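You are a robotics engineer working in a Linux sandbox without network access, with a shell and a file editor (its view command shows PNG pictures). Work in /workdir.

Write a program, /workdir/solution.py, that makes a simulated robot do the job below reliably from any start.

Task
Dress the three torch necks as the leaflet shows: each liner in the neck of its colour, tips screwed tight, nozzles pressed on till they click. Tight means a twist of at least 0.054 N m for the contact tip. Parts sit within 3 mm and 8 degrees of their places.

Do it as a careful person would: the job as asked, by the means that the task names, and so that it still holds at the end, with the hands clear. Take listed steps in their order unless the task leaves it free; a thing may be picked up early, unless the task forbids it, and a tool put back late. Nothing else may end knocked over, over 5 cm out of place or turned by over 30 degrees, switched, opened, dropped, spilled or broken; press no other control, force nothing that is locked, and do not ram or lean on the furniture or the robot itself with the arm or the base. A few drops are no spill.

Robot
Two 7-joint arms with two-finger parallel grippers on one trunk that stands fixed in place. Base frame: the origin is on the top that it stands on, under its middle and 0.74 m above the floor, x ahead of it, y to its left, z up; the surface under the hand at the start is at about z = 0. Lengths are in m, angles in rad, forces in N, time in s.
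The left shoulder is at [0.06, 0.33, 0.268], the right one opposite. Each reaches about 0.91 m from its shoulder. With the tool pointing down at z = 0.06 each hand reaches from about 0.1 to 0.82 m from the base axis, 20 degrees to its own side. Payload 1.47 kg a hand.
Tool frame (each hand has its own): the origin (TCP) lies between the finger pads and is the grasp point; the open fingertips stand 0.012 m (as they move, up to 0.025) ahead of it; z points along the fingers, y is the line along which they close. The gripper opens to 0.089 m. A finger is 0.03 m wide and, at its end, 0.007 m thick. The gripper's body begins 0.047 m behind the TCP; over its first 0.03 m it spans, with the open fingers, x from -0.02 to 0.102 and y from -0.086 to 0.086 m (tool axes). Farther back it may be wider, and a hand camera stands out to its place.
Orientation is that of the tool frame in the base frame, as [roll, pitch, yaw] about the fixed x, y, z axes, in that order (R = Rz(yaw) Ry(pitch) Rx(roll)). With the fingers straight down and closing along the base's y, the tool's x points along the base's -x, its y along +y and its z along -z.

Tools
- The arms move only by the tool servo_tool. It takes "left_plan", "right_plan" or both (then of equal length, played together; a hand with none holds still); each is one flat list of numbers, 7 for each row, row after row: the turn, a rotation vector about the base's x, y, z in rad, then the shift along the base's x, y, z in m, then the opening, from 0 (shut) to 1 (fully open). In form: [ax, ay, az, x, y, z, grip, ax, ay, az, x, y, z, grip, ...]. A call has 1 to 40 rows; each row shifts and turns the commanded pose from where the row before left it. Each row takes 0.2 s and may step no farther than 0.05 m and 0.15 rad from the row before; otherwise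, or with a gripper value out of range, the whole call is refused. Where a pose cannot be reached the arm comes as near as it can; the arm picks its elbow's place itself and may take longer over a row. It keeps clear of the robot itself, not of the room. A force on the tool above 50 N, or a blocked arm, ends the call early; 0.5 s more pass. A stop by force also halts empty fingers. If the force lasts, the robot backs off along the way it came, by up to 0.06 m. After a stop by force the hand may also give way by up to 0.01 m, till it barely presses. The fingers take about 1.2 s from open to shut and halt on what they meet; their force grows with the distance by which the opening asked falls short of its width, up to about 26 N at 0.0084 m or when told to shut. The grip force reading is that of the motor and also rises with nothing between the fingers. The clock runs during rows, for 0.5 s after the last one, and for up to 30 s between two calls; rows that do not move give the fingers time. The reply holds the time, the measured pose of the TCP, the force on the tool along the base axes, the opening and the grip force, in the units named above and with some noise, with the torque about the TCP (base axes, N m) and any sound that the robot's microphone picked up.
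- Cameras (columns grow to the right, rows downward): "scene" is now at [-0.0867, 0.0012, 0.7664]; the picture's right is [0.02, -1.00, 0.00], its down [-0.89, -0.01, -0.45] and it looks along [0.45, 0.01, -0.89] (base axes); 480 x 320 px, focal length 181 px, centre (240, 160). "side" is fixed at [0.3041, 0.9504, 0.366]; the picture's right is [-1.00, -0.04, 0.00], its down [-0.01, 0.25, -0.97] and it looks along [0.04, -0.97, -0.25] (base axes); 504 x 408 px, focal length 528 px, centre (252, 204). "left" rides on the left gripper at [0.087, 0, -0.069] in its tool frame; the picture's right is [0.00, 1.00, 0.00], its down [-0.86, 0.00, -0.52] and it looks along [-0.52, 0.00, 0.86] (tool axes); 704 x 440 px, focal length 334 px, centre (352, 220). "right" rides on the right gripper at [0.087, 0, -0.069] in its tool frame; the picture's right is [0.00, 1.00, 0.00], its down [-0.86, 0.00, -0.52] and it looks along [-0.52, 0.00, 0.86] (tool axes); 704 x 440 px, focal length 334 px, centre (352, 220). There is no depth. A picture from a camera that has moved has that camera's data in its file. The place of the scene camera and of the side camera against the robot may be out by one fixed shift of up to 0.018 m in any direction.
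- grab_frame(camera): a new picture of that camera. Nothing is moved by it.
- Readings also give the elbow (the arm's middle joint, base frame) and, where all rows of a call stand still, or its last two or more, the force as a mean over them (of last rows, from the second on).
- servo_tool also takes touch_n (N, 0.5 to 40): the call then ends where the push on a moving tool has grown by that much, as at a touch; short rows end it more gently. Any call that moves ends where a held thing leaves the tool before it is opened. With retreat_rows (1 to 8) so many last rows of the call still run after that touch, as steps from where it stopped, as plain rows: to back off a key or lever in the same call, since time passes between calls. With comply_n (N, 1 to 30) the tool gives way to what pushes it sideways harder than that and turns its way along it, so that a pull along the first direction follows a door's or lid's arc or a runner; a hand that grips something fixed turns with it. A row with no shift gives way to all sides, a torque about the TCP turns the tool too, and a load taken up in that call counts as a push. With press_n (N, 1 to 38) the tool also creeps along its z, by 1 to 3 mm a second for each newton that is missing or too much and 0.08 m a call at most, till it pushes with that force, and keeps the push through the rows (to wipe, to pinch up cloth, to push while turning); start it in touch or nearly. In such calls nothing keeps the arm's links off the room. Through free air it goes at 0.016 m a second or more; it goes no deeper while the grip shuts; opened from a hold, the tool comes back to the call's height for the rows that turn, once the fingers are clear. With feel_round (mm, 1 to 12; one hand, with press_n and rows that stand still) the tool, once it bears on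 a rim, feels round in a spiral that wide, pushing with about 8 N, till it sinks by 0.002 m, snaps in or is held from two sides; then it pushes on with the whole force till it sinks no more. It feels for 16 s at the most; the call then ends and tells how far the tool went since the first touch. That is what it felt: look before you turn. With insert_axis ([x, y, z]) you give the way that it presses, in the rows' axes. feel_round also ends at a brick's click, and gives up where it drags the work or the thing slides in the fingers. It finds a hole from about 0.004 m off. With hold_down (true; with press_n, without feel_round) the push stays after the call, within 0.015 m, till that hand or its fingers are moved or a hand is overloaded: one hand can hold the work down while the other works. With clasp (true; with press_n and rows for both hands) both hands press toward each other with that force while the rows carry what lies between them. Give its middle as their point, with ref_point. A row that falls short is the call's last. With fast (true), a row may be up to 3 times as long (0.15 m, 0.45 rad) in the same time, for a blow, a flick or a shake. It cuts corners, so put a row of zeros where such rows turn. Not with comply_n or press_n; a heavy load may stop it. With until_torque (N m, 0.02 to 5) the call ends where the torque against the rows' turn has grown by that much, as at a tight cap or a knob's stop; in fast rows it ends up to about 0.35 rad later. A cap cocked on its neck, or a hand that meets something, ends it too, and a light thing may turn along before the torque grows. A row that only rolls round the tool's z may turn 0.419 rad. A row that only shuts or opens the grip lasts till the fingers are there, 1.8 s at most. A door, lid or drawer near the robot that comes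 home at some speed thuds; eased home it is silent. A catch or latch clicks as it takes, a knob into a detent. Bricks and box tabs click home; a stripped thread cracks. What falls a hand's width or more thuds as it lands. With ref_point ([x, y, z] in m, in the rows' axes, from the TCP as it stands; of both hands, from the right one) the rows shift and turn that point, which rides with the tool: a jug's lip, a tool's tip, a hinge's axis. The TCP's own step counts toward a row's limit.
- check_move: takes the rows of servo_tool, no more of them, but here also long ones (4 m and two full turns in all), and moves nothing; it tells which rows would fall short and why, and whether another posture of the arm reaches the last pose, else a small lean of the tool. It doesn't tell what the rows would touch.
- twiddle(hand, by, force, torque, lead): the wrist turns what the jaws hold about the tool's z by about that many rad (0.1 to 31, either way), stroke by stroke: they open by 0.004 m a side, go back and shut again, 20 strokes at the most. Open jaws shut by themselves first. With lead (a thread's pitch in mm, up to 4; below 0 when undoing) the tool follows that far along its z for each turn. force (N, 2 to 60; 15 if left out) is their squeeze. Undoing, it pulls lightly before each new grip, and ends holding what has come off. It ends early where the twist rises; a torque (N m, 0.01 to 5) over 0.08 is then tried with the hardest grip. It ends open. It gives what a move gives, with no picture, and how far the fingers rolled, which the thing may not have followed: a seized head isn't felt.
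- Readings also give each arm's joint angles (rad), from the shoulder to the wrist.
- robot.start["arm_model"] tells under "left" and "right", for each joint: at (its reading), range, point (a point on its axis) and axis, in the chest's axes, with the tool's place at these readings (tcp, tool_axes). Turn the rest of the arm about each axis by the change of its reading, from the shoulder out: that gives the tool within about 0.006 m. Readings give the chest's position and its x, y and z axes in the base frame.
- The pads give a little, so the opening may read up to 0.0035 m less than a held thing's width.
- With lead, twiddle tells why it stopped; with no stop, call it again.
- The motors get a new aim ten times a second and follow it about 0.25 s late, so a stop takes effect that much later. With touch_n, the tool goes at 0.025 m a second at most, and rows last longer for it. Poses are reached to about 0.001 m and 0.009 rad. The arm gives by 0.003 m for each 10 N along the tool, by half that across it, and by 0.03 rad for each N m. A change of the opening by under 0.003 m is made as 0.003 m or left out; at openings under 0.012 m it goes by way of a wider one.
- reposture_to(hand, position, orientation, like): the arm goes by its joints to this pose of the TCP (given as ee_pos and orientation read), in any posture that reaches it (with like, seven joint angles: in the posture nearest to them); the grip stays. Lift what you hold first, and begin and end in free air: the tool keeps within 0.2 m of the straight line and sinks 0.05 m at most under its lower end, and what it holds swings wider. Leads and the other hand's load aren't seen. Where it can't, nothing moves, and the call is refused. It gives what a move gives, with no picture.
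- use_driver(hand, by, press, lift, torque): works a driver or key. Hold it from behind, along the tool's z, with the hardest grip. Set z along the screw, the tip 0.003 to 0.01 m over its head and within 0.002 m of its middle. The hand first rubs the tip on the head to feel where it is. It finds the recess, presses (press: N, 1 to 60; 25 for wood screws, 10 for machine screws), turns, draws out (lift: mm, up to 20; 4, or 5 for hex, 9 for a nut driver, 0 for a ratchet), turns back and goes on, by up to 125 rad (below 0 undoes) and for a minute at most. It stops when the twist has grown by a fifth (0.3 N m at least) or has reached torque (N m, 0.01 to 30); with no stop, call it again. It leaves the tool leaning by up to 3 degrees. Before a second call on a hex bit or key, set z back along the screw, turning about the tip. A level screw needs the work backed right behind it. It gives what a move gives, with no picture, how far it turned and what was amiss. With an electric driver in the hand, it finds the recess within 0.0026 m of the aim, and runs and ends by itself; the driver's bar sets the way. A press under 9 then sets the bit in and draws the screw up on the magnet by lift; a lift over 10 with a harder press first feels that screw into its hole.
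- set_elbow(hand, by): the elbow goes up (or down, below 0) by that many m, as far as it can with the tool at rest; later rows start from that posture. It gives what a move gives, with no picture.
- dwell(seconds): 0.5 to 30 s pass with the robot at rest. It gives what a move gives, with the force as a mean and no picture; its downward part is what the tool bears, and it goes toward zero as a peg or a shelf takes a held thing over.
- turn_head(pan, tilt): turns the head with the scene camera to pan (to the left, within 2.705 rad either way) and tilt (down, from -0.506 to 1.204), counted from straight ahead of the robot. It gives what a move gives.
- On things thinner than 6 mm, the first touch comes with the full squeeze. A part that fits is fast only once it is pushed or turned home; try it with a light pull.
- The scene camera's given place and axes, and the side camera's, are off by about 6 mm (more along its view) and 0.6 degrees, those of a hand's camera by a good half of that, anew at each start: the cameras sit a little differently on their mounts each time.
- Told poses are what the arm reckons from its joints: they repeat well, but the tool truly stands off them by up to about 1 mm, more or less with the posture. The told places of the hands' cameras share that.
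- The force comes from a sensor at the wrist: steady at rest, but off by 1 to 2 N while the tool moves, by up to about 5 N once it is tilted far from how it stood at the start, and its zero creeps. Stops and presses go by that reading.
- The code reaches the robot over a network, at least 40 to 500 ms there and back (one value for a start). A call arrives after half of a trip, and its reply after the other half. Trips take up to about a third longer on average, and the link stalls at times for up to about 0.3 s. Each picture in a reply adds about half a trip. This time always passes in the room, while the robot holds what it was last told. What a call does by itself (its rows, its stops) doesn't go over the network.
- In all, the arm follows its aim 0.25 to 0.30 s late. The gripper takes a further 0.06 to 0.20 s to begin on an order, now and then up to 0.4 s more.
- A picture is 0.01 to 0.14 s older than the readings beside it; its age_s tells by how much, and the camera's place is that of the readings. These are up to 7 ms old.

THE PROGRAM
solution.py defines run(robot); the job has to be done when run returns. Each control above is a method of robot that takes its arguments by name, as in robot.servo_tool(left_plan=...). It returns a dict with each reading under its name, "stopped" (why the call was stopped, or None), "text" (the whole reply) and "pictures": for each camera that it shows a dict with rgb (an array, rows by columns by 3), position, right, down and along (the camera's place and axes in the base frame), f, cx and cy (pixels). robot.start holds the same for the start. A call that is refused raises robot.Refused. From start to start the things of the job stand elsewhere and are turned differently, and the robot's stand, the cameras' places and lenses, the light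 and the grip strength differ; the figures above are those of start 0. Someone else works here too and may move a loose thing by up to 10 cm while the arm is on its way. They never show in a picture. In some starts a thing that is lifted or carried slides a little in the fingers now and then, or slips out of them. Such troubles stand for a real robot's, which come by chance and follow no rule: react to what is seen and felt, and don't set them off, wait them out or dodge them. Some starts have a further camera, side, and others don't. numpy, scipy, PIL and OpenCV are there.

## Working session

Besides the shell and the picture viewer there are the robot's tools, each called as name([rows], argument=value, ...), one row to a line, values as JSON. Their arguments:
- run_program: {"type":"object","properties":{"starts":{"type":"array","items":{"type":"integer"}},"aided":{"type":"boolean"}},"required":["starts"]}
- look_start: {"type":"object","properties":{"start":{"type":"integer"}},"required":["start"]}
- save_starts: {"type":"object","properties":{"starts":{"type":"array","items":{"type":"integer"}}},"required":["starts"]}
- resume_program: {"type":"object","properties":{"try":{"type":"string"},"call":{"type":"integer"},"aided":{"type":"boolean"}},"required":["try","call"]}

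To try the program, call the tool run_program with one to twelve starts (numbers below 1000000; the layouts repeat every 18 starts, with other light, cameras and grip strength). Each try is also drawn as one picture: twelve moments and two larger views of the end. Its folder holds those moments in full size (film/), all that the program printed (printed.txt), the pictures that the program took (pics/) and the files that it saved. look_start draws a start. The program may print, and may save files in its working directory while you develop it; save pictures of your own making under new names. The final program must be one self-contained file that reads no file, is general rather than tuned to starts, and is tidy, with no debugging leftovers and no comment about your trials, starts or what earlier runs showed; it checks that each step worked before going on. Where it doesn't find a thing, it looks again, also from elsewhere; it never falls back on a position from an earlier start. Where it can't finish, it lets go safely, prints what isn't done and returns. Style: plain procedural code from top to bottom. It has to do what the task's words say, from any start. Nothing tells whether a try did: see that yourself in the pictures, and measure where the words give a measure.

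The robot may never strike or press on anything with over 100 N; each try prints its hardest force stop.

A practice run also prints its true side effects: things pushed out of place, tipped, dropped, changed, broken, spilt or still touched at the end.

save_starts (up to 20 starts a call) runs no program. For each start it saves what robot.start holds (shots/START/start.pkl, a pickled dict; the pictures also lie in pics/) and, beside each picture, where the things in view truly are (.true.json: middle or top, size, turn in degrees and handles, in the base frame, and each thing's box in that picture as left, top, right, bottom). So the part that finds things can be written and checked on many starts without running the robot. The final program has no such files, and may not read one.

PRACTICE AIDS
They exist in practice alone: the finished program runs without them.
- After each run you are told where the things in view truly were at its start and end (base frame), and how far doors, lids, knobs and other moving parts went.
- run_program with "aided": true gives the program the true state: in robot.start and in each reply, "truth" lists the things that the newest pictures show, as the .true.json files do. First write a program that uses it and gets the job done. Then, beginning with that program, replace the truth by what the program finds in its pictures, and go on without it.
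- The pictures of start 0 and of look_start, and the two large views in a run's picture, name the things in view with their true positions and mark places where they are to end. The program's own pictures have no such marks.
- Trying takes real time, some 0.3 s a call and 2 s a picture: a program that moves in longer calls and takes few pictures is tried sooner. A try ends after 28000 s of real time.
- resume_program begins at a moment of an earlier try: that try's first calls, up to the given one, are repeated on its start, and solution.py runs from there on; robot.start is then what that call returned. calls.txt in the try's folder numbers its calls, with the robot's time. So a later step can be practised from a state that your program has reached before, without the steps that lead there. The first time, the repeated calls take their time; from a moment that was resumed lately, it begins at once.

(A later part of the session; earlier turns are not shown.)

```bash
cd /workdir && cat src/10_geometry.py src/20_arms.py src/30_shapes.py
```

```text
from itertools import product

import cv2
import numpy as np
from scipy.spatial.transform import Rotation

MM = 0.001
X, Y, Z = np.eye(3)
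DOWN = np.diag([-1.0, 1.0, -1.0])
HANDS = ("left", "right")
OPEN = 0.0888


# ---------------------------------------------------------------- geometry

def unit(v):
    v = np.asarray(v, float)
    return v / (np.linalg.norm(v, axis=-1, keepdims=True) + 1e-12)


def norm(v):
    return np.linalg.norm(v, axis=-1)


def turn(rotvec):
    return Rotation.from_rotvec(rotvec).as_matrix()


def rotvec(R):
    return Rotation.from_matrix(R).as_rotvec()


def pose(R=np.eye(3), p=(0, 0, 0)):
    T = np.eye(4)
    T[:3, :3] = R
    T[:3, 3] = p
    return T


def inverse(T):
    return pose(T[:3, :3].T, -T[:3, :3].T @ T[:3, 3])


def apply(T, points):
    return np.asarray(points) @ T[:3, :3].T + T[:3, 3]


def shifted(T, shift):
    return pose(T[:3, :3], T[:3, 3] + shift)


def frame(axis, hint=(0.6, 0.48, 0.64)):
    """Axes with z along `axis` and x as near to `hint` as can be."""
    z = unit(axis)
    y = unit(np.cross(z, hint))
    return np.stack([np.cross(y, z), y, z], axis=-1)


def ramp(values, zero, one):
    return np.clip((values - zero) / (one - zero), 0, 1)


def grid(*axes):
    return np.stack(np.meshgrid(*axes, indexing="ij"), axis=-1)


def heading(angle):
    return np.stack([np.cos(angle), np.sin(angle), 0.0 * angle], axis=-1)


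def swing(a, b):
    """The shortest rotation that takes direction a to direction b."""
    axis = np.cross(a, b)
    return turn(unit(axis) * np.arctan2(norm(axis), np.dot(a, b)))


def box(T, low, high):
    """A box between two corners given in the axes of T: its pose and its half sizes."""
    low, high = np.array(low, float), np.array(high, float)
    return T @ pose(p=(low + high) / 2), np.abs(high - low) / 2


def stack(boxes):
    return np.array([b[0] for b in boxes]), np.array([b[1] for b in boxes])


def point_gaps(points, boxes):
    """Distance of each point from each box."""
    poses, halves = stack(boxes)
    local = np.einsum("...mi,mij->...mj", points[..., None, :] - poses[:, :3, 3], poses[:, :3, :3])
    outside = np.abs(local) - halves
    return norm(np.maximum(outside, 0)) + np.minimum(outside.max(-1), 0)


def box_gaps(frames, carried, boxes):
    """Least gap between the boxes and the boxes carried square in each of the frames (separating axes)."""
    own_poses, own_halves = stack(carried)
    gaps = np.full(len(frames), 1.0)
    own = frames[:, :3, :3].transpose(0, 2, 1)
    reach = (norm(own_poses[:, :3, 3]) + norm(own_halves)).max()
    distances = point_gaps(frames[:, :3, 3], boxes)
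    for (T, half), distance in zip(boxes, distances.T):
        near = distance < reach + 0.04
        a, b = own[near], T[:3, :3].T
        crossed = unit(np.cross(a[:, :, None], b[None, None]).reshape(-1, 9, 3))
        axes = np.concatenate([a, np.broadcast_to(b, a.shape), crossed], axis=1)
        local = axes @ a.transpose(0, 2, 1)
        apart = np.abs(axes @ (frames[near, :3, 3] - T[:3, 3])[..., None] + local @ own_poses[:, :3, 3].T)
        apart -= np.abs(local) @ own_halves.T + (np.abs(axes @ b.T) @ half)[..., None]
        apart[norm(axes) < 0.5] = -1
        gaps[near] = np.minimum(gaps[near], apart.max(1).min(1))
    return gaps


def box_hits(origin, directions, T, half):
    """How far the rays run till they meet the box; infinite where they miss."""
    start = apply(inverse(T), origin)
    along = directions @ T[:3, :3] + 1e-12
    a, b = (-half - start) / along, (half - start) / along
    enter, leave = np.minimum(a, b).max(-1), np.maximum(a, b).min(-1)
    return np.where((enter < leave) & (enter > 0), enter, np.inf)


def ball_hits(origin, directions, centre, size):
    along = directions @ (centre - origin)
    depth = size ** 2 - norm(centre - origin) ** 2 + along ** 2
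    return np.where((depth > 0) & (along > size), along - np.sqrt(np.abs(depth)), np.inf)


def climb(score, starts, spread, rounds=5, count=80):
    """The best row found by trying rows ever closer around the best ones so far, and its score."""
    random = np.random.default_rng(len(starts))
    rows = np.array(starts, float)
    for level in range(rounds):
        leaders = rows[np.argsort(-score(rows))[:max(1, 6 - 2 * level)]]
        tries = leaders[np.arange(count) % len(leaders)]
        rows = np.vstack([leaders, tries + random.normal(size=tries.shape) * spread * 0.6 ** level])
    scores = score(rows)
    return rows[scores.argmax()], scores.max()


# ---------------------------------------------------------------- the arms

def arm_model(start, hand):
    """Joint axes of one arm at its start posture, and balls that cover its links."""
    model = start["arm_model"][hand]
    chest = pose(np.array(start["chest axes"]).T, start["chest position"])
    points = apply(chest, model["point"])
    axes = unit(np.array(model["axis"]) @ chest[:3, :3].T)
    tool = chest @ pose(turn(rotvec(np.array(model["tool_axes"]).T)), model["tcp"])
    shoulder, upper, elbow, wrist, flange = points[[1, 2, 3, 5, 6]]
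    forearm = axes[4] * np.dot(elbow - wrist, axes[4])
    balls = [(0, shoulder * [1, 1, k], 0.06) for k in (0.1, 0.3, 0.5, 0.7)]
    balls += [(1, shoulder + k * axes[1], 0.058) for k in (-0.045, 0, 0.045)]
    balls += [(2, shoulder + k * (upper - shoulder), 0.062) for k in (0.3, 0.55, 0.8)]
    balls += [(3, elbow + k * axes[3], 0.055) for k in (-0.04, 0.04)]
    balls += [(4, wrist + k * forearm, 0.055) for k in (0.9, 0.7, 0.5)]
    balls += [(5, wrist + 0.25 * forearm, 0.06), (5, wrist, 0.065)]
    balls += [(6, flange - k * tool[:3, 2], 0.046) for k in (0.0, 0.05, 0.1)]
    links, centres, radii = (np.array(column) for column in zip(*balls))
    return {"points": points, "axes": axes, "at": np.array(model["at"]), "range": np.array(model["range"]),
            "tool": tool, "links": links, "centres": centres, "radii": radii, "side": np.sign(axes[0, 2])}


def link_motions(arm, joints):
    """For each posture, how the base and the seven links have moved since the start."""
    angles = np.atleast_2d(joints) - arm["at"]
    motions = np.tile(np.eye(4), (len(angles), 8, 1, 1))
    for i, (point, axis) in enumerate(zip(arm["points"], arm["axes"])):
        K = np.cross(np.eye(3), axis)
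        a = angles[:, i, None, None]
        step = motions[:, i + 1]
        step[:, :3, :3] += np.sin(a) * K + (1 - np.cos(a)) * (K @ K)
        step[:, :3, 3] = point - step[:, :3, :3] @ point
        motions[:, i + 1] = motions[:, i] @ step
    return motions


def tool_poses(arm, joints):
    return link_motions(arm, joints)[:, 7] @ arm["tool"]


def arm_balls(arm, joints):
    motions = link_motions(arm, joints)[:, arm["links"]]
    return np.einsum("nkij,kj->nki", motions[..., :3, :3], arm["centres"]) + motions[..., :3, 3]


def solve_joints(arm, targets, seeds, rounds=25):
    """Postures near the seeds that reach the targets, with the upper arm's twist kept; and which ones do."""
    joints = np.array(seeds, float)
    for _ in range(rounds):
        motions = link_motions(arm, joints)
        tool = motions[:, 7] @ arm["tool"]
        error = np.hstack([targets[:, :3, 3] - tool[:, :3, 3],
                           0.2 * rotvec(targets[:, :3, :3] @ tool[:, :3, :3].transpose(0, 2, 1))])
        axes = np.einsum("nkij,kj->nki", motions[:, :7, :3, :3], arm["axes"])
        points = np.einsum("nkij,kj->nki", motions[:, :7, :3, :3], arm["points"]) + motions[:, :7, :3, 3]
        J = np.concatenate([np.cross(axes, tool[:, None, :3, 3] - points), 0.2 * axes], axis=2)
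        J[:, 2] = 0
        normal = J.transpose(0, 2, 1) @ J + 1e-4 * np.eye(6)
        step = (J @ np.linalg.solve(normal, error[..., None]))[..., 0]
        joints += step / np.maximum(1, np.abs(step).max(1, keepdims=True) / 0.5)
    joints[:, 0::2] = (joints[:, 0::2] + np.pi) % (2 * np.pi) - np.pi
    return joints, norm(error) < 0.5 * MM


def elbow_up_seeds(arm, targets, twist):
    """Rough elbow-up postures for the targets."""
    reach = targets[:, :3, 3] - 0.247 * targets[:, :3, 2] - arm["points"][1]
    bearing = np.arctan2(reach[:, 1], reach[:, 0])
    seeds = np.tile([0, 0, twist, 1.9, 0, 1.2, 0], (len(targets), 1)).astype(float)
    seeds[:, 0] = arm["side"] * bearing
    seeds[:, 1] = 2.6 * (norm(reach[:, :2]) - 0.42)
    seeds[:, 3] = 1.9 - 2.5 * (norm(reach[:, :2]) - 0.4)
    tool = tool_poses(arm, seeds)
    across = np.einsum("nji,nj->ni", tool[:, :3, :3], targets[:, :3, 0])
    seeds[:, 6] = np.sign(arm["axes"][6] @ arm["tool"][:3, 2]) * np.arctan2(across[:, 1], across[:, 0])
    return seeds


def joint_margin(arm, joints):
    return np.minimum(joints - arm["range"][:, 0], arm["range"][:, 1] - joints).min(-1)


def finger_end(width):
    """How far the fingertips stand ahead of the TCP at this opening."""
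    return np.sqrt(0.055 ** 2 - (0.035465 - (OPEN - min(width, OPEN)) / 2) ** 2) - 0.0299


def finger_boxes(width):
    """The two fingers with their ribs, in the tool frame."""
    boxes = []
    for side in (1, -1):
        tip = pose(p=(0, side * width / 2, finger_end(width)))
        boxes.append(box(tip, [-16 * MM, 0, 0], np.array([16, side * 7, -42]) * MM))
        boxes.append(box(tip, np.array([-8, side * 7, -12]) * MM, np.array([8, side * 14, -42]) * MM))
    return boxes


def gripper_boxes(width):
    """Fingers, links, body and camera, in the tool frame."""
    end, half = finger_end(width) / MM, width / MM / 2
    links = 55 + 0.72 * half
    corners = [([-17, -half - 24, end - 42], [17, half + 24, end - 54]),
               ([-19, -half - 36, end - 54], [19, half + 36, end - 70]),
               ([-18, -links, end - 66], [18, links, -102]),
               ([-28, -55, -55], [28, 55, -90]), ([-40, -55, -90], [40, 55, -155]),
               ([68, -17, -60], [105, 17, -102]), ([30, -8, -80], [85, 8, -132]), ([-59, -22, -78], [-30, 22, -120])]
    return finger_boxes(width) + [box(np.eye(4), np.array(a) * MM, np.array(b) * MM) for a, b in corners]


def disc_boxes(centre, radius, height):
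    """Four boxes that together cover an upright cylinder."""
    corner = np.array([radius, 0.42 * radius, 0])
    return [box(pose(turn(k * np.pi / 4 * Z), centre), -corner, corner + height * Z) for k in range(4)]


def stand_boxes(arms):
    """The camera mast and the flanges that the arms stand on."""
    boxes = disc_boxes(np.zeros(3), 0.05, 0.055)
    boxes.append(box(np.eye(4), [-0.09, -0.04, 0.05], [0.06, 0.045, 0.105]))
    boxes.append(box(pose(turn(-0.12 * Y)), [-0.03, -0.025, 0.1], [0.025, 0.025, 0.85]))
    for arm in arms.values():
        boxes += disc_boxes(arm["points"][0] * [1, 1, 0], 0.068, 0.01)
    return boxes


# ---------------------------------------------------------------- shapes of the parts

# Outer profile from foot to top as (height, radius), and the bores at the foot and at the top, in mm.
LINER = ([(0, 2.5), (50, 2.5)], (0, 0))
SHAPES = {
    "blue liner": LINER, "red liner": LINER, "yellow liner": LINER,
    "ring": ([(0, 11.5), (12, 11.5)], (7.3, 7.3)),
    "diffuser": ([(0, 10), (14, 10)], (7.3, 7.3)),
    "tip": ([(0, 6.8), (14, 6.8), (14, 6), (25.4, 6), (37, 3.2)], (4.5, 0)),
    "nozzle": ([(0, 12.8), (12, 12.8), (12, 12), (32, 12), (54, 9.3)], (0, 7.6)),
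    "collar": ([(77, 11.2), (92, 11.2)], (0, 0)),
    "stem": ([(92, 6.85), (117, 6.85), (118.5, 5.65), (118.5, 4.25), (127, 4.0)], (0, 0)),
}
# The height of each part's foot when it is home, and how much of its length the fingers leave bare to put it there.
SEATS = {"blue liner": 0.092, "red liner": 0.092, "yellow liner": 0.092,
         "ring": 0.092, "diffuser": 0.104, "tip": 0.118, "nozzle": 0.092}
BARE = {"blue liner": 0.034, "red liner": 0.034, "yellow liner": 0.034,
        "ring": 0.003, "diffuser": 0.004, "tip": 0.016, "nozzle": 0.027}


def profile(kind):
    return np.array(SHAPES[kind][0], float) * MM


def length(kind):
    return profile(kind)[-1, 0]


def radius(kind):
    return profile(kind)[:, 1].max()


def middle(kind, T):
    return apply(T, length(kind) / 2 * Z)


def part_box(kind, T, margin=0.0):
    r = radius(kind) + margin
    return box(T, [-r, -r, profile(kind)[0, 0] - margin], [r, r, length(kind) + margin])


def flipped(kind, T):
    """The same room taken up, end for end."""
    return T @ pose(turn(np.pi * X), length(kind) * Z)


def inside_solid(kind, points, eyes):
    """Whether the way from each point to its eye leads through the solid; all in the solid's axes."""
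    heights, radii = profile(kind).T
    rays = eyes[:, None] - points
    nearest = -(points[..., :2] * rays[..., :2]).sum(-1) / ((rays[..., :2] ** 2).sum(-1) + 1e-12)
    steps = np.concatenate([nearest[..., None], (heights - points[..., 2:]) / (rays[..., 2:] + 1e-12)], axis=-1)
    probes = points[..., None, :] + steps[..., None] * rays[..., None, :]
    wall = np.interp(probes[..., 2], heights + np.linspace(-1e-6, 1e-6, len(heights)), radii, left=0, right=0)
    return ((steps > 1e-4) & (steps < 1) & (norm(probes[..., :2]) < wall - 0.2 * MM)).any(-1)


def contour(kind, eyes, spacing):
    """Points on the edges that a round solid shows to each eye, their directions, which are seen, which bound it."""
    corners = profile(kind)
    bearing, distance = np.arctan2(eyes[:, 1], eyes[:, 0])[:, None], norm(eyes[:, :2])[:, None] + 1e-9
    points, tangents, seen, bounding = [], [], [], []

    def add(angles, r, h, tangent, visible, outer):
        c, s = np.cos(angles), np.sin(angles)
        points.append(np.stack([r * c, r * s, h + 0 * c], -1))
        tangents.append(np.stack([tangent[0] * c - tangent[1] * s, tangent[0] * s + tangent[1] * c, tangent[2] + 0 * c], -1))
        seen.append(np.broadcast_to(visible, c.shape))
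        bounding.append(np.broadcast_to(outer, c.shape))

    for low, high in zip(corners, corners[1:]):
        count = int((high[0] - low[0]) / spacing)
        if count:
            h, r = (low + (np.arange(count)[:, None] + 0.5) / count * (high - low)).T
            slope = (high[1] - low[1]) / (high[0] - low[0])
            cosine = (r + (eyes[:, 2:] - h) * slope) / distance
            for side in (1, -1):
                add(bearing + side * np.arccos(np.clip(cosine, -1, 1)), r, h, (slope, 0, 1), np.abs(cosine) < 1, True)
    faces = unit(np.diff(np.vstack([corners[0] * [1, 0], corners, corners[-1] * [1, 0]]), axis=0))
    for (h, r), below, above in zip(corners, faces, faces[1:]):
        if below[1] * above[0] - below[0] * above[1] > 0.4:
            angles = bearing + np.linspace(0, 2 * np.pi, max(8, int(6.28 * r / spacing)), endpoint=False)
            facing = [face[0] * (distance * np.cos(angles - bearing) - r) - face[1] * (eyes[:, 2:] - h) > 0
                      for face in (below, above)]
            add(angles, r, h, (0, 1, 0), facing[0] | facing[1], facing[0] != facing[1])
    for bore, h, side in zip(np.array(SHAPES[kind][1]) * MM, corners[[0, -1], 0], (-1, 1)):
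        if bore:
            angles = bearing + np.linspace(0, 2 * np.pi, max(8, int(4 * bore / spacing)), endpoint=False)
            add(angles, bore, h, (0, 1, 0), side * (eyes[:, 2:] - h) > 0.3 * distance, False)
    return tuple(np.concatenate(column, axis=1) for column in (points, tangents, seen, bounding))
```

```bash
cd /workdir && cat src/40_vision.py src/45_colours.py src/50_room.py
```

```text
# ---------------------------------------------------------------- pictures and edges

CAMERA = pose(turn(-0.54314 * Y) @ turn(np.pi / 2 * Z), [0.08665, 0, -0.0697])


def make_view(picture, mount, width):
    """A hand camera's picture with the camera's and the tool's pose."""
    axes = turn(rotvec(np.array([picture["right"], picture["down"], picture["along"]]).T))
    tool = pose(axes, picture["position"]) @ inverse(CAMERA)
    rgb = cv2.GaussianBlur(np.asarray(picture["rgb"], np.float32) / 255, (0, 0), 0.6)
    return {"rgb": rgb, "tool": tool, "camera": tool @ mount, "width": width, "f": picture["f"],
            "centre": np.array([picture["cx"], picture["cy"]]) - 0.5,
            "depth": np.full(rgb.shape[:2], 9, np.float32)}


def eye(view):
    return view["camera"][:3, 3]


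def project(view, points):
    q = apply(inverse(view["camera"]), points)
    return q[..., :2] / np.maximum(q[..., 2:], 1e-3) * view["f"] + view["centre"]


def rays(view, uv):
    flat = (np.asarray(uv) - view["centre"]) / view["f"]
    return unit(np.concatenate([flat, np.ones_like(flat[..., :1])], -1) @ view["camera"][:3, :3].T)


def on_level(view, uv, height):
    """Where the lines of sight through these pixels meet a level plane."""
    along = rays(view, uv)
    return eye(view) + along * (height - eye(view)[2]) / np.minimum(along[..., 2:], -1e-3)


def in_picture(view, uv, border=3):
    return ((uv > border) & (uv < 2 * view["centre"] - border)).all(-1)


def sample(image, uv, how=cv2.INTER_LINEAR):
    flat = np.clip(uv, -9, 9999).astype(np.float32).reshape(-1, 2)
    maps = np.resize(flat, (len(flat) // 256 + 1, 256, 2))
    values = cv2.remap(image, maps, None, how, borderMode=cv2.BORDER_REPLICATE)
    return values.reshape(-1, *image.shape[2:])[:len(flat)].reshape(np.shape(uv)[:-1] + image.shape[2:])


def depth_picture(view, boxes, balls=()):
    """For each pixel, how far away the nearest of these things is."""
    rows, columns = view["rgb"].shape[:2]
    pixels = grid(np.arange(1, rows, 2) - 0.5, np.arange(1, columns, 2) - 0.5)[..., ::-1]
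    directions = rays(view, pixels)
    depth = np.full(pixels.shape[:2], np.inf, np.float32)
    for T, half in boxes:
        uv = project(view, apply(T, grid(*[[-1, 1]] * 3).reshape(-1, 3) * half)) / 2
        low, high = np.clip([uv.min(0) - 1, uv.max(0) + 2], 0, 9999).astype(int)
        patch = np.s_[low[1]:high[1], low[0]:high[0]]
        depth[patch] = np.minimum(depth[patch], box_hits(eye(view), directions[patch], T, half))
    for centre, size in balls:
        depth = np.minimum(depth, ball_hits(eye(view), directions, centre, size))
    depth = cv2.erode(np.minimum(depth, 9).astype(np.float32), np.ones((3, 3), np.uint8))
    return cv2.resize(depth, (columns, rows), interpolation=cv2.INTER_NEAREST)


def in_sight(view, points):
    """Which points lie in the picture and are hidden by nothing known."""
    uv = project(view, points)
    return in_picture(view, uv) & (norm(points - eye(view)) < sample(view["depth"], uv, cv2.INTER_NEAREST) + 2 * MM)


def image_edges(view, points, tangents):
    """Pixels of edge points, and the directions across the edges there."""
    uv = project(view, points)
    along = unit(project(view, points + tangents * 1e-4) - uv)
    return uv, along[..., ::-1] * [1, -1]


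def find_edges(view, uv, normals, reach):
    """How far along each normal the likeliest edge lies, and how strong it is."""
    steps = np.arange(-reach - 1, reach + 1.01, 0.5)
    line = uv[:, None] + steps[None, :, None] * normals[:, None]
    along = (normals[:, ::-1] * [1, -1])[:, None]
    values = sum(sample(view["rgb"], line + k * along, cv2.INTER_CUBIC) for k in (-1, 0, 1)) / 3
    slope = norm(values[:, 2:] - values[:, :-2])
    steps = steps[1:-1]
    peak = (slope[:, 1:-1] >= slope[:, :-2]) & (slope[:, 1:-1] >= slope[:, 2:])
    merit = peak * np.sqrt(slope[:, 1:-1]) * np.exp(-0.7 * (steps[1:-1] / reach) ** 2)
    best = merit.argmax(1) + 1
    a, b, c = (slope[np.arange(len(uv)), best + k] for k in (-1, 0, 1))
    return steps[best] + 0.5 * np.clip(0.5 * (a - c) / (a - 2 * b + c - 1e-9), -1, 1), b * (merit.max(1) > 0)


def fit_edges(items, spread, reaches):
    """Adjust unknowns, expected near zero within `spread`, till the items' edges lie on those in the pictures.

    An item is a view, a function that gives its edges for a pose, and a function that gives its pose for the
    unknowns. Returns the unknowns and, for each item, the share of its edges that were found.
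    """
    spread = np.array(spread, float)
    x = np.zeros(len(spread))
    for reach in reaches:
        slopes, offsets, weights, counts = [np.zeros((0, len(x)))], [[]], [[]], []
        for view, edges, place in items:
            T = place(x * spread)
            points, tangents = edges(view, T)
            counts.append(len(points))
            if len(points):
                uv, normals = image_edges(view, apply(T, points), tangents @ T[:3, :3].T)
                offset, strength = find_edges(view, uv, normals, reach)
                moved = [project(view, apply(place((x + 0.01 * d) * spread), points)) for d in np.eye(len(x))]
                slopes.append(((np.array(moved) - uv) * normals).sum(-1).T / 0.01)
                offsets.append(offset)
                weights.append(np.clip(strength / 0.04 - 0.3, 0, 1))
        J, offset, weight = np.vstack(slopes), np.concatenate(offsets), np.concatenate(weights)
        step = np.zeros(len(x))
        for _ in range(6):
            w = weight / (1 + ((offset - J @ step) / (0.2 + 0.25 * reach)) ** 2) ** 2
            step = np.linalg.solve(J.T @ (w[:, None] * J) + np.eye(len(x)), J.T @ (w * offset) - x)
        x += step
    found = np.split(weight * (np.abs(offset - J @ step) < 0.9), np.cumsum(counts)[:-1])
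    return x * spread, [share.sum() / max(len(share), 12) for share in found]


def finger_edges(view, T):
    """Straight edges of the two fingers that the hand's own camera sees against the room."""
    lines = [((16, 7, -16.9), (16, 7, -5.4), 16), ((16, 2.8, -2.93), (16, 5.8, -2.93), 5),
             ((9, 0, -1.97), (-9, 0, -1.97), 16), ((-14.15, 0, -8), (-14.15, 0, -30), 16)]
    if view["width"] < 0.06:
        lines += [((7.9, 13, -11.9), (7.9, 11.5, -11.9), 5), ((7.9, 14, -13.9), (7.9, 14, -25.9), 16)]
    points = np.vstack([np.linspace(a, b, n) for a, b, n in lines]) * MM + [0, view["width"] / 2, finger_end(view["width"])]
    tangents = np.vstack([np.tile(unit(np.subtract(b, a)), (n, 1)) for a, b, n in lines])
    return np.vstack([points, points * [1, -1, 1]]), np.vstack([tangents, tangents * [1, -1, 1]])


def camera_mount(views):
    """Where the camera truly sits on its hand, from the fingers' edges in views taken with the told mount."""
    def mount(x):
        return CAMERA @ pose(turn(x[3:]), x[:3])

    def contrast(x):
        total = 0
        for view in views:
            T = view["camera"] @ inverse(mount(x))
            points, tangents = finger_edges(view, T)
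            uv, normals = image_edges(view, apply(T, points), tangents @ T[:3, :3].T)
            inner, outer = np.sort([sample(view["rgb"], uv + k * normals).max(-1) for k in (-3, 3)], axis=0)
            total += np.clip(np.log((outer + 0.02) / (inner + 0.02)), 0, 0.7).mean()
        return total

    shifts = np.arange(-8, 8.1, 1.6) * MM
    first = max((np.array([a, b, c, 0, 0, 0]) for a in shifts for b in shifts for c in shifts[1::2]), key=contrast)
    items = [(view, finger_edges, lambda x, view=view: view["camera"] @ inverse(mount(first + x))) for view in views]
    x, found = fit_edges(items, [0.01] * 3 + [0.01] * 3, (5, 4, 3, 2, 1.5, 1.5))
    return mount(first + x), np.mean(found)


# ---------------------------------------------------------------- colours

# Ranges of lightness, red over blue and green over both, as logarithms of the ratio to the table's colour.
COLOURS = {
    "table": ((-0.7, 0.6), (-0.1, 0.1), (-0.08, 0.08)),
    "black": ((-9, -0.6), (-0.3, 0.5), (-0.2, 0.15)),
    "plain": ((-9, 9), (0.13, 0.6), (-0.16, 0.1)),
    "paper": ((-0.35, 9), (0.16, 0.52), (-0.13, 0.07)),
    "copper": ((-1.2, 9), (0.55, 1.5), (-0.2, 0.06)),
    "wood": ((-0.6, 9), (0.55, 1.0), (-0.1, 0.09)),
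    "red": ((-9, 9), (0.5, 9), (-9, -0.19)),
    "yellow": ((-9, 9), (0.6, 9), (0.17, 9)),
    "blue": ((-9, 9), (-9, -0.15), (-0.3, 0.2)),
}
PAINT = {"blue liner": "blue", "red liner": "red", "yellow liner": "yellow",
         "ring": "black", "diffuser": "plain", "tip": "copper", "nozzle": "plain"}


def table_tint(views):
    """The table's colour as this camera shows it."""
    points = grid(np.arange(0.05, 0.5, 0.01), np.arange(-0.45, 0.45, 0.01), [0.0]).reshape(-1, 3)
    colours = [sample(view["rgb"], project(view, points))[in_sight(view, points)] for view in views]
    return np.log(np.median(np.vstack(colours), axis=0) + 0.02)


def likeness(view, colour):
    """For each pixel, from 0 to 1, how well it fits the named colour."""
    if "tones" not in view:
        r, g, b = cv2.split(np.log(view["rgb"] + 0.02) - view["tint"].astype(np.float32))
        light, warm, green = (r + g + b) / 3, r - b, g - (r + b) / 2
        table = (np.hypot(warm, green) < 0.06) & (np.abs(light) < 0.5)
        view["tones"] = [light - (np.median(light[table]) if table.mean() > 0.05 else 0), warm, green]
    if colour not in view:
        view[colour] = np.ones_like(view["tones"][0])
        for tone, (low, high), soft in zip(view["tones"], COLOURS[colour], (0.12, 0.05, 0.03)):
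            view[colour] *= ramp(tone, low - soft, low + soft) * ramp(tone, high + soft, high - soft)
    return view[colour]


def colour_at(views, colour, points):
    """How well the points fit the colour in the views that show them."""
    total, count = 0, 0
    for view in views:
        seen = in_sight(view, points)
        total = total + seen * sample(likeness(view, colour), project(view, points))
        count = count + seen
    return total / (count + 0.5)


def grain(view):
    """For each pixel, the direction across the edge there, as cosine and sine of twice its angle."""
    if "grain" not in view:
        image = cv2.GaussianBlur(np.sqrt(view["rgb"]), (0, 0), 0.5)
        dx, dy = (cv2.Sobel(image, cv2.CV_32F, *order, scale=1 / 8) for order in ((1, 0), (0, 1)))
        xx, yy, xy = ((a * b).sum(-1) for a, b in ((dx, dx), (dy, dy), (dx, dy)))
        view["grain"] = cv2.GaussianBlur(np.dstack([xx - yy, 2 * xy]) / (xx + yy + 0.018 ** 2)[..., None], (0, 0), 0.7)
    return view["grain"]


# ---------------------------------------------------------------- the fixture, the block and the leaflet

NECK_COLOURS = ("blue", "red", "yellow")
COLLAR_TOP, STUD_TOP, NECK_PITCH, BLOCK_TOP, BLOCK_FLOOR = 0.092, 0.127, 0.085, 0.022, 0.004
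LEAFLET_HALF, LEAFLET_SLANT, LEAFLET_LEAN = 0.21, 0.325, 0.61
PLAN_STEP = 0.003


def table_plan(height):
    return grid(np.arange(-0.05, 0.75, PLAN_STEP), np.arange(-0.6, 0.6, PLAN_STEP), [height])[:, :, 0]


def solid_edges(kind, spacing=1.5 * MM):
    """The edge function of a round solid, for fit_edges."""
    def edges(view, T):
        origin = apply(inverse(T), eye(view))[None]
        points, tangents, seen, _ = contour(kind, origin, spacing)
        keep = (seen & ~inside_solid(kind, points, origin))[0] & in_sight(view, apply(T, points[0]))
        return points[0, keep], tangents[0, keep]
    return edges


def collar_spots(views, colour):
    """The places where a collar of this colour may stand, each with its likelihood."""
    plan = table_plan(COLLAR_TOP - 0.007)
    top, low = (colour_at(views, colour, plan + k * Z) for k in (0.003, -0.003))
    fit = cv2.blur(top * low, (7, 7))
    fit -= cv2.blur(fit, (21, 21))
    peak = (fit == cv2.dilate(fit, np.ones((15, 15)))) & (fit > 0.05)
    return list(zip(plan[peak] * [1, 1, 0], fit[peak]))


def find_necks(views):
    """The foot of each neck's axis on the table, by the colour of its collar; None unless they make a row."""
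    rows = []
    for (a, fit_a), (b, fit_b), (c, fit_c) in product(*(collar_spots(views, colour) for colour in NECK_COLOURS)):
        gaps = np.sort(norm(np.array([a - b, b - c, c - a])))
        if np.abs(gaps - np.array([1, 1, 2]) * NECK_PITCH).max() < 9 * MM:
            rows.append((fit_a + fit_b + fit_c, (a, b, c)))
    if not rows:
        return None
    necks = {}
    for colour, foot in zip(NECK_COLOURS, max(rows, key=lambda row: row[0])[1]):
        items = [(view, solid_edges(kind), lambda x: pose(p=foot + x)) for view in views for kind in ("collar", "stem")]
        necks[colour] = foot + fit_edges(items, [4 * MM, 4 * MM, 1 * MM], (4, 3, 2, 1.5))[0] * [1, 1, 0]
    return necks


def fixture_boxes(views, necks):
    """The plate, the bar and the pipes, on that side of the row of necks where the bar is seen."""
    feet = np.array(list(necks.values()))
    row = np.linalg.svd(feet - feet.mean(0))[2][0]
    top = grid([0.036, 0.041], np.linspace(-0.11, 0.11, 12), [0.032]).reshape(-1, 3)
    T = max((pose(frame(Z, side * np.cross(row, Z)), feet.mean(0)) for side in (1, -1)),
            key=lambda T: colour_at(views, "paper", apply(T, top)).mean())
    pipes = [box(pose(T[:3, :3], foot), [-0.009, -0.013, 0], [0.038, 0.013, 0.07]) for foot in feet]
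    return [box(T, [-0.028, -0.138, 0], [0.063, 0.138, 0.009]), box(T, [-0.008, -0.121, 0], [0.047, 0.121, 0.033])] + pipes


def find_rectangle(views, colour, face, half, margin, starts):
    """Where a flat face of one colour stands: the pose of its foot on the table, or None.

    `face` is the pose of its middle over that foot; the search begins at the rows of x, y and heading in `starts`.
    """
    steps = np.linspace(-0.94, 0.94, 12)
    rim = np.vstack([grid(steps, [-1, 1], [0]).reshape(-1, 3), grid([-1, 1], steps, [0]).reshape(-1, 3)])
    outward = np.trunc(rim)
    rim = rim * [*half, 0]

    def score(rows):
        along = heading(rows[:, 2])[:, None]
        core, inner, outer = (rows[:, None] * [1, 1, 0] + p[:, :1] * along + p[:, 1:2] * np.cross(Z, along) + p[:, 2:] * Z
                              for p in (apply(face, q) for q in (0.6 * rim, rim - margin * outward, rim + margin * outward)))
        return (0.5 * colour_at(views, colour, core) + colour_at(views, colour, inner) - colour_at(views, "table", inner)
                - colour_at(views, colour, outer) + 0.5 * colour_at(views, "table", outer)).mean(1)

    def edges(view, T):
        seen = in_sight(view, apply(T, rim))
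        return rim[seen], np.cross(Z, outward)[seen]

    def foot(row):
        return pose(turn(row[2] * Z), row * [1, 1, 0])

    row, fit = climb(score, starts, [3 * margin, 3 * margin, 0.15], 7, 200)
    items = [(view, edges, lambda x: foot(row + x) @ face) for view in views]
    return foot(row + fit_edges(items, [margin, margin, 0.03], (8, 5, 3, 2))[0]) if fit > 0.5 else None


def find_block(views):
    """The wooden block that holds the liners, as a box."""
    plan = table_plan(BLOCK_TOP)[::4, ::4]
    spots = np.vstack([plan[colour_at(views, "wood", plan) > 0.55], np.zeros(3)])
    starts = [(x, y, bearing) for x, y, _ in spots for bearing in np.arange(0, np.pi, 0.26)]
    T = find_rectangle(views, "wood", pose(p=BLOCK_TOP * Z), (0.075, 0.016), 0.004, starts)
    return None if T is None else box(T, [-0.076, -0.017, 0], [0.076, 0.017, BLOCK_TOP])


def find_leaflet(views):
    """The standing leaflet, as a slab behind its face."""
    lean = pose(turn((LEAFLET_LEAN - np.pi / 2) * Y))
    starts = grid(np.arange(0.2, 0.75, 0.03), np.arange(-0.45, 0.5, 0.06), np.linspace(-0.8, 0.8, 7)).reshape(-1, 3)
    T = find_rectangle(views, "paper", lean @ pose(p=LEAFLET_SLANT / 2 * X), (LEAFLET_SLANT / 2, LEAFLET_HALF), 0.008, starts)
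    side = LEAFLET_HALF + 0.006
    return None if T is None else box(T @ lean, [-0.004, -side, -0.17], [LEAFLET_SLANT + 0.008, side, 0.004])
```

```bash
cd /workdir && cat src/55_parts.py src/60_motion.py
```

```text
# ---------------------------------------------------------------- finding the loose parts

SURE = 0.45


def as_row(kind, T):
    """A pose as the row that the searches work on: the part's middle, then its axis."""
    return np.concatenate([middle(kind, T), T[:3, 2]])


def as_pose(kind, row):
    return pose(frame(row[3:]), row[:3] - unit(row[3:]) * length(kind) / 2)


def mirror_fit(view, feet, axes):
    """How well the view shows the room's light on plated nozzles where they mirror upward, and the table elsewhere."""
    heights = np.linspace(0.03, 0.97, 12) * length("nozzle")
    radii = np.interp(heights, *profile("nozzle").T)
    sight = unit(eye(view) - feet - axes * length("nozzle") / 2)
    aside = unit(np.cross(axes, sight))
    sines = np.linspace(-0.93, 0.93, 12)[:, None]
    normals = sines * aside[:, None] + np.sqrt(1 - sines ** 2) * np.cross(aside, axes)[:, None]
    upward = 2 * (normals * sight[:, None]).sum(-1) * normals[..., 2] - sight[:, 2:]
    points = (feet[:, None] + heights[:, None] * axes[:, None])[:, :, None] + radii[:, None, None] * normals[:, None]
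    weights = np.clip(5 * upward, -1, 1)[:, None] * in_sight(view, points)
    plain = sample(likeness(view, "plain"), project(view, points))
    return (weights * plain).mean((1, 2)) / 0.6 - (np.maximum(weights, 0) * (1 - plain)).mean((1, 2))


def outline_fit(view, kind, rows, on_table=True):
    """How well the part's edges, its colour and the table around it fit the view, for each row; 1 at best."""
    axes = frame(rows[:, 3:])
    feet = rows[:, :3] - axes[..., 2] * length(kind) / 2
    spacing = np.clip(4 * norm(rows[0, :3] - eye(view)) / view["f"], 2 * MM, 3.5 * MM)
    points, tangents, seen, bounding = contour(kind, np.einsum("ni,nij->nj", eye(view) - feet, axes), spacing)
    points, tangents = feet[:, None] + points @ axes.transpose(0, 2, 1), tangents @ axes.transpose(0, 2, 1)
    uv, normals = image_edges(view, points, tangents)
    shown = seen & in_sight(view, points)

    def mean(values, weights):
        least = (0.6 if "liner" in kind else 0.85) * (weights * seen).sum(1)
        return (values * weights * shown).sum(1) / np.maximum((weights * shown).sum(1), least + 1e-6)

    doubled = np.stack([normals[..., 0] ** 2 - normals[..., 1] ** 2, 2 * normals[..., 0] * normals[..., 1]], -1)
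    edges = mean((sample(grain(view), uv) * doubled).sum(-1), np.where(bounding, 1, 0.5))
    inward = project(view, rows[:, :3])[:, None] - uv
    normals *= np.sign((normals * inward).sum(-1, keepdims=True))
    own, beyond = likeness(view, PAINT[kind]), uv - 2.5 * normals
    outer = sample(own, beyond)
    if on_table:
        bare = sample(view["depth"], beyond, cv2.INTER_NEAREST) > 8
        outer = np.where(bare, 1 - sample(likeness(view, "table"), beyond), outer)
    if kind == "nozzle":
        return (edges + mirror_fit(view, feet, axes[..., 2]) - mean(outer, bounding)) / 1.7 if on_table else edges
    inner = (sample(own, uv + 1.5 * normals) + sample(own, uv + 0.4 * inward)) / 2
    return (edges + mean(inner - outer, bounding)) / 2


def rests(kind):
    """The ways a part comes to rest: the height of its middle, and its axis' rise."""
    if "liner" in kind:
        return [(BLOCK_FLOOR + length(kind) / 2, 1), (radius(kind), 0)]
    return [(length(kind) / 2, 1), (radius(kind), 0)] + [(length(kind) / 2, -1)] * (kind == "nozzle")


def best_rest(view, kind, uv):
    """The resting pose near this pixel that fits the view best, as a row, and its fit."""
    found = []
    for height, rise in rests(kind):
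        centre = on_level(view, uv, height)
        reach = 0.12 * length(kind) + 1.5 * MM
        axes = [rise * Z] if rise else heading(np.arange(0, 2 * np.pi, 0.2))
        spread = np.array([reach, reach, 0, 0, 0, 0] if rise else [reach, reach, 0, 0.15, 0.15, 0])
        starts = [np.concatenate([centre, axis]) for axis in axes]
        row, fit = climb(lambda rows: outline_fit(view, kind, rows), starts, spread, 4, 30 if rise else 48)
        if kind in ("tip", "nozzle") and not rise:
            row, fit = max((climb(lambda rows: outline_fit(view, kind, rows), [row * [1, 1, 1, k, k, k]], spread / 3, 3, 30)
                            for k in (1, -1)), key=lambda pair: pair[1])
        found.append((row, fit))
    return max(found, key=lambda pair: pair[1])


def blobs(view, kind, covered):
    """The middles of the patches of this part's colour and size that nothing known explains."""
    mask = (likeness(view, PAINT[kind]) > 0.5) & ~covered
    mask = cv2.morphologyEx(mask.astype(np.uint8), cv2.MORPH_CLOSE, np.ones((3, 3)))
    _, _, stats, centres = cv2.connectedComponentsWithStats(mask)
    for area, uv in zip(stats[1:, cv2.CC_STAT_AREA], centres[1:]):
        place = on_level(view, uv, radius(kind))
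        away = norm(place - eye(view))
        size = area * (away / view["f"]) ** 2 / radius(kind) ** 2
        if 0.8 < size < 6 + 6 * length(kind) / radius(kind) and away < 0.7 and eye(view)[2] > 0.4 * away and -0.12 < place[0] < 0.8 and in_picture(view, uv, 12):
            yield uv


def detect_parts(view, block, known=()):
    """The parts that one view shows besides the known ones, as (fit, kind, pose), the best first."""
    explained = depth_picture(view, [part_box(kind, T, 1 * MM) for kind, T in known]) < 8
    clutter = view["depth"] < 8
    on_block = depth_picture(view, [block] if block else []) <= view["depth"]
    found = []
    for kind in PAINT:
        covered = explained | (clutter & ~on_block if "liner" in kind else clutter)
        for uv in blobs(view, kind, covered):
            row, fit = best_rest(view, kind, uv)
            found.append((fit, kind, as_pose(kind, row)))
    kept = []
    for fit, kind, T in sorted(found, key=lambda entry: -entry[0]):
        if fit > 0.1 and not any(overlap(kind, T, other, U) for _, other, U in kept):
            kept.append((fit, kind, T))
    return kept


def overlap(kind, T, other, U):
    """Whether two parts in these poses would take up the same room."""
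    return min(point_gaps(middle(kind, T), [part_box(other, U)])[0], point_gaps(middle(other, U), [part_box(kind, T)])[0]) < 1 * MM


# ---------------------------------------------------------------- keeping clear

TABLE = box(np.eye(4), [-1, -1, -0.2], [1, 1, 0])


class Trouble(Exception):
    """A step didn't go as planned."""


def other(hand):
    return HANDS[1 - HANDS.index(hand)]


def tool_pose(job, hand):
    reading = job["reading"]
    return pose(Rotation.from_euler("xyz", reading[hand + "_orientation"]).as_matrix(), reading[hand + "_ee_pos"])


def joints_of(job, hand):
    return np.array(job["reading"][hand + "_joint angles"])


def opening(job, hand):
    return job["reading"][hand + "_grip_width"]


def placed(T, boxes):
    return [(T @ own, half) for own, half in boxes]


def hand_boxes(job, hand, width=None):
    """The gripper and what it holds, in the tool frame."""
    held = job["held"][hand]
    load = [part_box(held["kind"], held["pose"], 2 * MM)] if held else []
    return gripper_boxes(opening(job, hand) if width is None else width) + load


def neck_boxes(job, colour):
    """A neck with what it wears."""
    T = pose(p=job["necks"][colour])
    boxes = [box(T, [-0.013, -0.013, 0.06], [0.013, 0.013, 0.119]), box(T, [-0.005, -0.005, 0.119], [0.005, 0.005, STUD_TOP])]
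    return boxes + [part_box(kind, shifted(T, SEATS[kind] * Z)) for kind in job["dressed"][colour] if SEATS[kind] + length(kind) > STUD_TOP]


def room_boxes(job, part=None, neck=None, loose=True):
    """All that stands on the table, but for one part or one neck."""
    boxes = job["stand"] + job["furniture"]
    boxes += [b for colour in job["necks"] if colour != neck for b in neck_boxes(job, colour)]
    return boxes + [part_box(p["kind"], p["pose"]) for p in job["parts"] if loose and p is not part and p["fit"] > SURE]


def arm_body(job, hand, joints=None, width=None):
    """An arm in some posture as obstacle: its gripper's boxes, its balls' centres and their radii."""
    arm = job["arms"][hand]
    tool = tool_pose(job, hand) if joints is None else tool_poses(arm, joints)[0]
    centres = arm_balls(arm, joints_of(job, hand) if joints is None else joints)[0]
    return placed(tool, hand_boxes(job, hand, width)), centres, arm["radii"]


def body_gaps(job, hand, joints, carried, boxes, body):
    """For each posture, the least gap of the arm to the boxes, and of arm and gripper to `body` and the arm's own base."""
    arm, (other_boxes, other_centres, other_radii) = job["arms"][hand], body
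    tools, balls, radii = tool_poses(arm, joints), arm_balls(arm, joints), arm["radii"]
    moving, base, wrist = arm["links"] >= 2, arm["links"] <= 1, arm["links"] >= 5

    def apart(a, a_radii, b, b_radii):
        return (norm(a[:, :, None] - b[..., None, :, :]) - a_radii[:, None] - b_radii).min((1, 2))

    centres = np.concatenate([np.broadcast_to(other_centres, balls.shape), balls[:, arm["links"] <= 2]], axis=1)
    local = (centres - tools[:, None, :3, 3]) @ tools[:, :3, :3]
    sizes = np.concatenate([other_radii, radii[arm["links"] <= 2]])
    return np.min([(point_gaps(balls[:, moving], boxes + other_boxes + [TABLE]).min(2) - radii[moving]).min(1),
                   apart(balls[:, moving], radii[moving], other_centres, other_radii),
                   apart(balls[:, wrist], radii[wrist], balls[:, base], radii[base]) + 0.01,
                   (point_gaps(local, carried).min(2) - sizes).min(1),
                   box_gaps(tools, carried, other_boxes or [TABLE]) + 1.0 * (not other_boxes)], axis=0)


def rate_poses(job, hand, targets, costs, ways, carried, boxes, body, keep=160):
    """Postures and costs for working at each target and moving from there by its `way`; infinite cost where it can't."""
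    arm = job["arms"][hand]
    ways = np.broadcast_to(ways, (len(targets), 3))
    costs, postures = np.array(costs, float), np.zeros((len(targets), 7))
    costs[box_gaps(targets, carried[:12], [TABLE]) < 0.7 * MM] = np.inf
    gaps = np.ones(len(targets))
    for share in (0, 0.3, 0.6, 1):
        live = np.isfinite(costs) & (gaps > 1.5 * MM)
        frames = targets[live].copy()
        frames[:, :3, 3] += share * ways[live]
        gaps[live] = np.minimum(gaps[live], box_gaps(frames, carried, boxes + [(shifted(TABLE[0], -0.012 * Z), TABLE[1])]))
    costs += np.where(gaps > 1.5 * MM, 3 * ramp(gaps, 0.012, 0) ** 2, np.inf)
    rated = np.full(len(targets), np.inf)
    order = np.argsort(costs)[:np.isfinite(costs).sum()]
    for first in range(0, len(order), keep):
        if rated.min() < costs[order[first]] + 0.5:
            break
        for twist in (0, 0.6, -0.6, 1.2, -1.2):
            batch = order[first:first + keep]
            batch = batch[rated[batch] > costs[batch] + abs(twist)]
            if not len(batch):
                continue
            far = targets[batch].copy()
            far[:, :3, 3] += ways[batch]
            near_joints, near_ok = solve_joints(arm, targets[batch], elbow_up_seeds(arm, targets[batch], twist), 16)
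            far_joints, far_ok = solve_joints(arm, far, near_joints, 5)
            gap = np.minimum(*(body_gaps(job, hand, q, carried, boxes, body) for q in (near_joints, far_joints)))
            margin = np.minimum(*(joint_margin(arm, q) for q in (near_joints, far_joints)))
            margin = np.minimum(margin, np.minimum(near_joints[:, 3] - 0.35, near_joints[:, 5] - 0.15))
            cost = (costs[batch] + abs(twist) + 4 * ramp(gap, 0.04, 0) ** 2 + 2 * ramp(margin, 0.5, 0) ** 2
                    + 0.06 * np.abs(far_joints - joints_of(job, hand)).sum(1))
            cost[~(near_ok & far_ok & (gap > 4 * MM) & (margin > 0.08) & (norm(far_joints - near_joints) < 1.2))] = np.inf
            better = cost < rated[batch]
            rated[batch[better]], postures[batch[better]] = cost[better], far_joints[better]
    return postures, rated


# ---------------------------------------------------------------- moving

def call(job, control, **arguments):
    """Use one of the robot's controls and keep its readings; a held part that is gone is a trouble."""
    reply = job["reading"] = getattr(job["robot"], control)(**arguments)
    for hand, held in job["held"].items():
        if held and abs(opening(job, hand) - held["width"]) > max(3 * MM, 0.3 * held["width"]):
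            job["held"][hand], job["aim"][hand] = None, tool_pose(job, hand)
            job["last seen"][held["kind"]] = apply(tool_pose(job, hand), middle(held["kind"], held["pose"]))
            raise Trouble(f"the {held['kind']} left the fingers")
    return reply


def rows_to(job, hand, target, step):
    aim = job["aim"][hand]
    change = np.concatenate([rotvec(target[:3, :3] @ aim[:3, :3].T), target[:3, 3] - aim[:3, 3]])
    count = int(np.clip(np.ceil(max(norm(change[:3]) / 0.12, norm(change[3:]) / step)), 1, 40))
    return {hand + "_plan": [*map(float, change / count), job["grip"][hand]] * count}


def move(job, hand, target, step=0.02, **options):
    """Take the tool straight to the target; False where a touch ended the move before it."""
    begin, rows = job["aim"][hand], rows_to(job, hand, target, step)
    job["aim"][hand] = target
    reply = call(job, "servo_tool", **rows, **options)
    now = tool_pose(job, hand)
    if reply["stopped"]:
        way = unit(target[:3, 3] - begin[:3, 3])
        job["aim"][hand] = shifted(begin, way * np.dot(now[:3, 3] - begin[:3, 3], way))
        if "touch_n" not in options:
            job["aim"][hand] = now
            raise Trouble(f"the {hand} arm was stopped")
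    elif "out of reach" in reply["text"] and norm(now[:3, 3] - target[:3, 3]) > 2 * MM:
        job["aim"][hand] = now
        raise Trouble(f"the {hand} arm fell short")
    return not reply["stopped"]


def move_by(job, hand, shift, step=0.02, **options):
    return move(job, hand, shifted(job["aim"][hand], shift), step, **options)


def can_move(job, hand, target):
    return "fall short" not in job["robot"].check_move(**rows_to(job, hand, target, 0.015))["text"]


def settle(job, hand, point, goal, tolerance=0.25 * MM):
    """Shift the tool till a point given in its axes reads as standing at the goal."""
    for attempt in range(5):
        error = goal - apply(tool_pose(job, hand), point)
        if norm(error * [1, 1, 0.4]) < tolerance:
            break
        if not move_by(job, hand, error * (1 if attempt < 2 else 0.6), 0.002, touch_n=5):
            break


def set_grip(job, hand, width):
    job["grip"][hand] = min(1.0, float(width / OPEN))
    call(job, "servo_tool", **{hand + "_plan": [0, 0, 0, 0, 0, 0, job["grip"][hand]]})


def raised(arm, joints, height):
    """The posture that holds the tool as this one does, but no lower than the height."""
    T = tool_poses(arm, joints)
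    T[0, 2, 3] = max(T[0, 2, 3], height)
    found, ok = solve_joints(arm, T, [joints])
    return found[0] if ok[0] and joint_margin(arm, found[0]) > 0.02 and norm(found[0] - joints) < 2 else joints


def free_way(job, hand, goal):
    """Postures by which the arm gets to the goal clear of everything, or None."""
    arm, begin = job["arms"][hand], joints_of(job, hand)
    boxes, carried, body = room_boxes(job), hand_boxes(job, hand), arm_body(job, other(hand))
    routes = [[begin, goal]]
    for height in (0.14, 0.19, 0.24, 0.3, 0.37):
        up, down = raised(arm, begin, height), raised(arm, goal, height)
        routes += [[begin, up, goal], [begin, down, goal], [begin, up, down, goal]]
    routes += [[begin, up, job["park"][hand], down, goal]]
    best, best_gap = None, 0.3
    for route in routes:
        path = np.vstack([np.linspace(a, b, int(np.abs(b - a).max() / 0.04) + 2) for a, b in zip(route, route[1:])])
        tools = tool_poses(arm, path)
        gaps = np.minimum(box_gaps(tools, carried, boxes + [TABLE]), body_gaps(job, hand, path, carried, boxes, body))
        gone = np.concatenate([[0], np.cumsum(np.abs(np.diff(path, axis=0)).max(1))])
        wanted = np.minimum(0.025, np.minimum(gaps[0] + 0.03 * gone, gaps[-1] + 0.03 * (gone[-1] - gone)))
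        gap = 1 + ((gaps - wanted) / np.maximum(wanted, 4 * MM)).min()
        if gap > best_gap:
            best, best_gap = route, gap
        if gap > 0.9:
            break
    return best


def travel(job, hand, goal, target=None):
    """Bring the arm through free air into a posture; `target` is the tool's exact pose there."""
    arm = job["arms"][hand]
    route = free_way(job, hand, goal)
    if route is None and not job["held"][other(hand)] and norm(joints_of(job, other(hand)) - job["park"][other(hand)]) > 0.2:
        park(job, other(hand))
        route = free_way(job, hand, goal)
    if route is None:
        raise Trouble(f"no free way for the {hand} arm")
    stops = []
    for a, b in zip(route, route[1:]):
        stops += list(np.linspace(a, b, int(np.ceil(np.abs(b - a)[:6].max() / 0.9 + 1e-9)) + 1)[1:]) * bool(norm(b - a) > 0.01)
    for count, joints in enumerate(stops or [goal], 1):
        T = target if target is not None and count >= len(stops) else tool_poses(arm, joints)[0]
        try:
            job["aim"][hand] = T
            reply = call(job, "reposture_to", hand=hand, position=T[:3, 3].tolist(), like=joints.tolist(),
                         orientation=Rotation.from_matrix(T[:3, :3]).as_euler("xyz").tolist())
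        except job["robot"].Refused as refusal:
            job["aim"][hand] = tool_pose(job, hand)
            raise Trouble(f"the {hand} arm refused a way: {refusal}")
        if reply["stopped"]:
            job["aim"][hand] = tool_pose(job, hand)
            raise Trouble(f"the {hand} arm was stopped on its way")


def park_posture(arm):
    base = arm["points"][0] * [1, 1, 0]
    outward = heading(0.75 * np.sign(base[1]))
    T = pose(frame(-Z, outward), base + 0.3 * outward + 0.34 * Z)[None]
    return solve_joints(arm, T, elbow_up_seeds(arm, T, 0))[0][0]


def park(job, hand):
    if norm(joints_of(job, hand) - job["park"][hand]) > 0.2:
        travel(job, hand, job["park"][hand])
```

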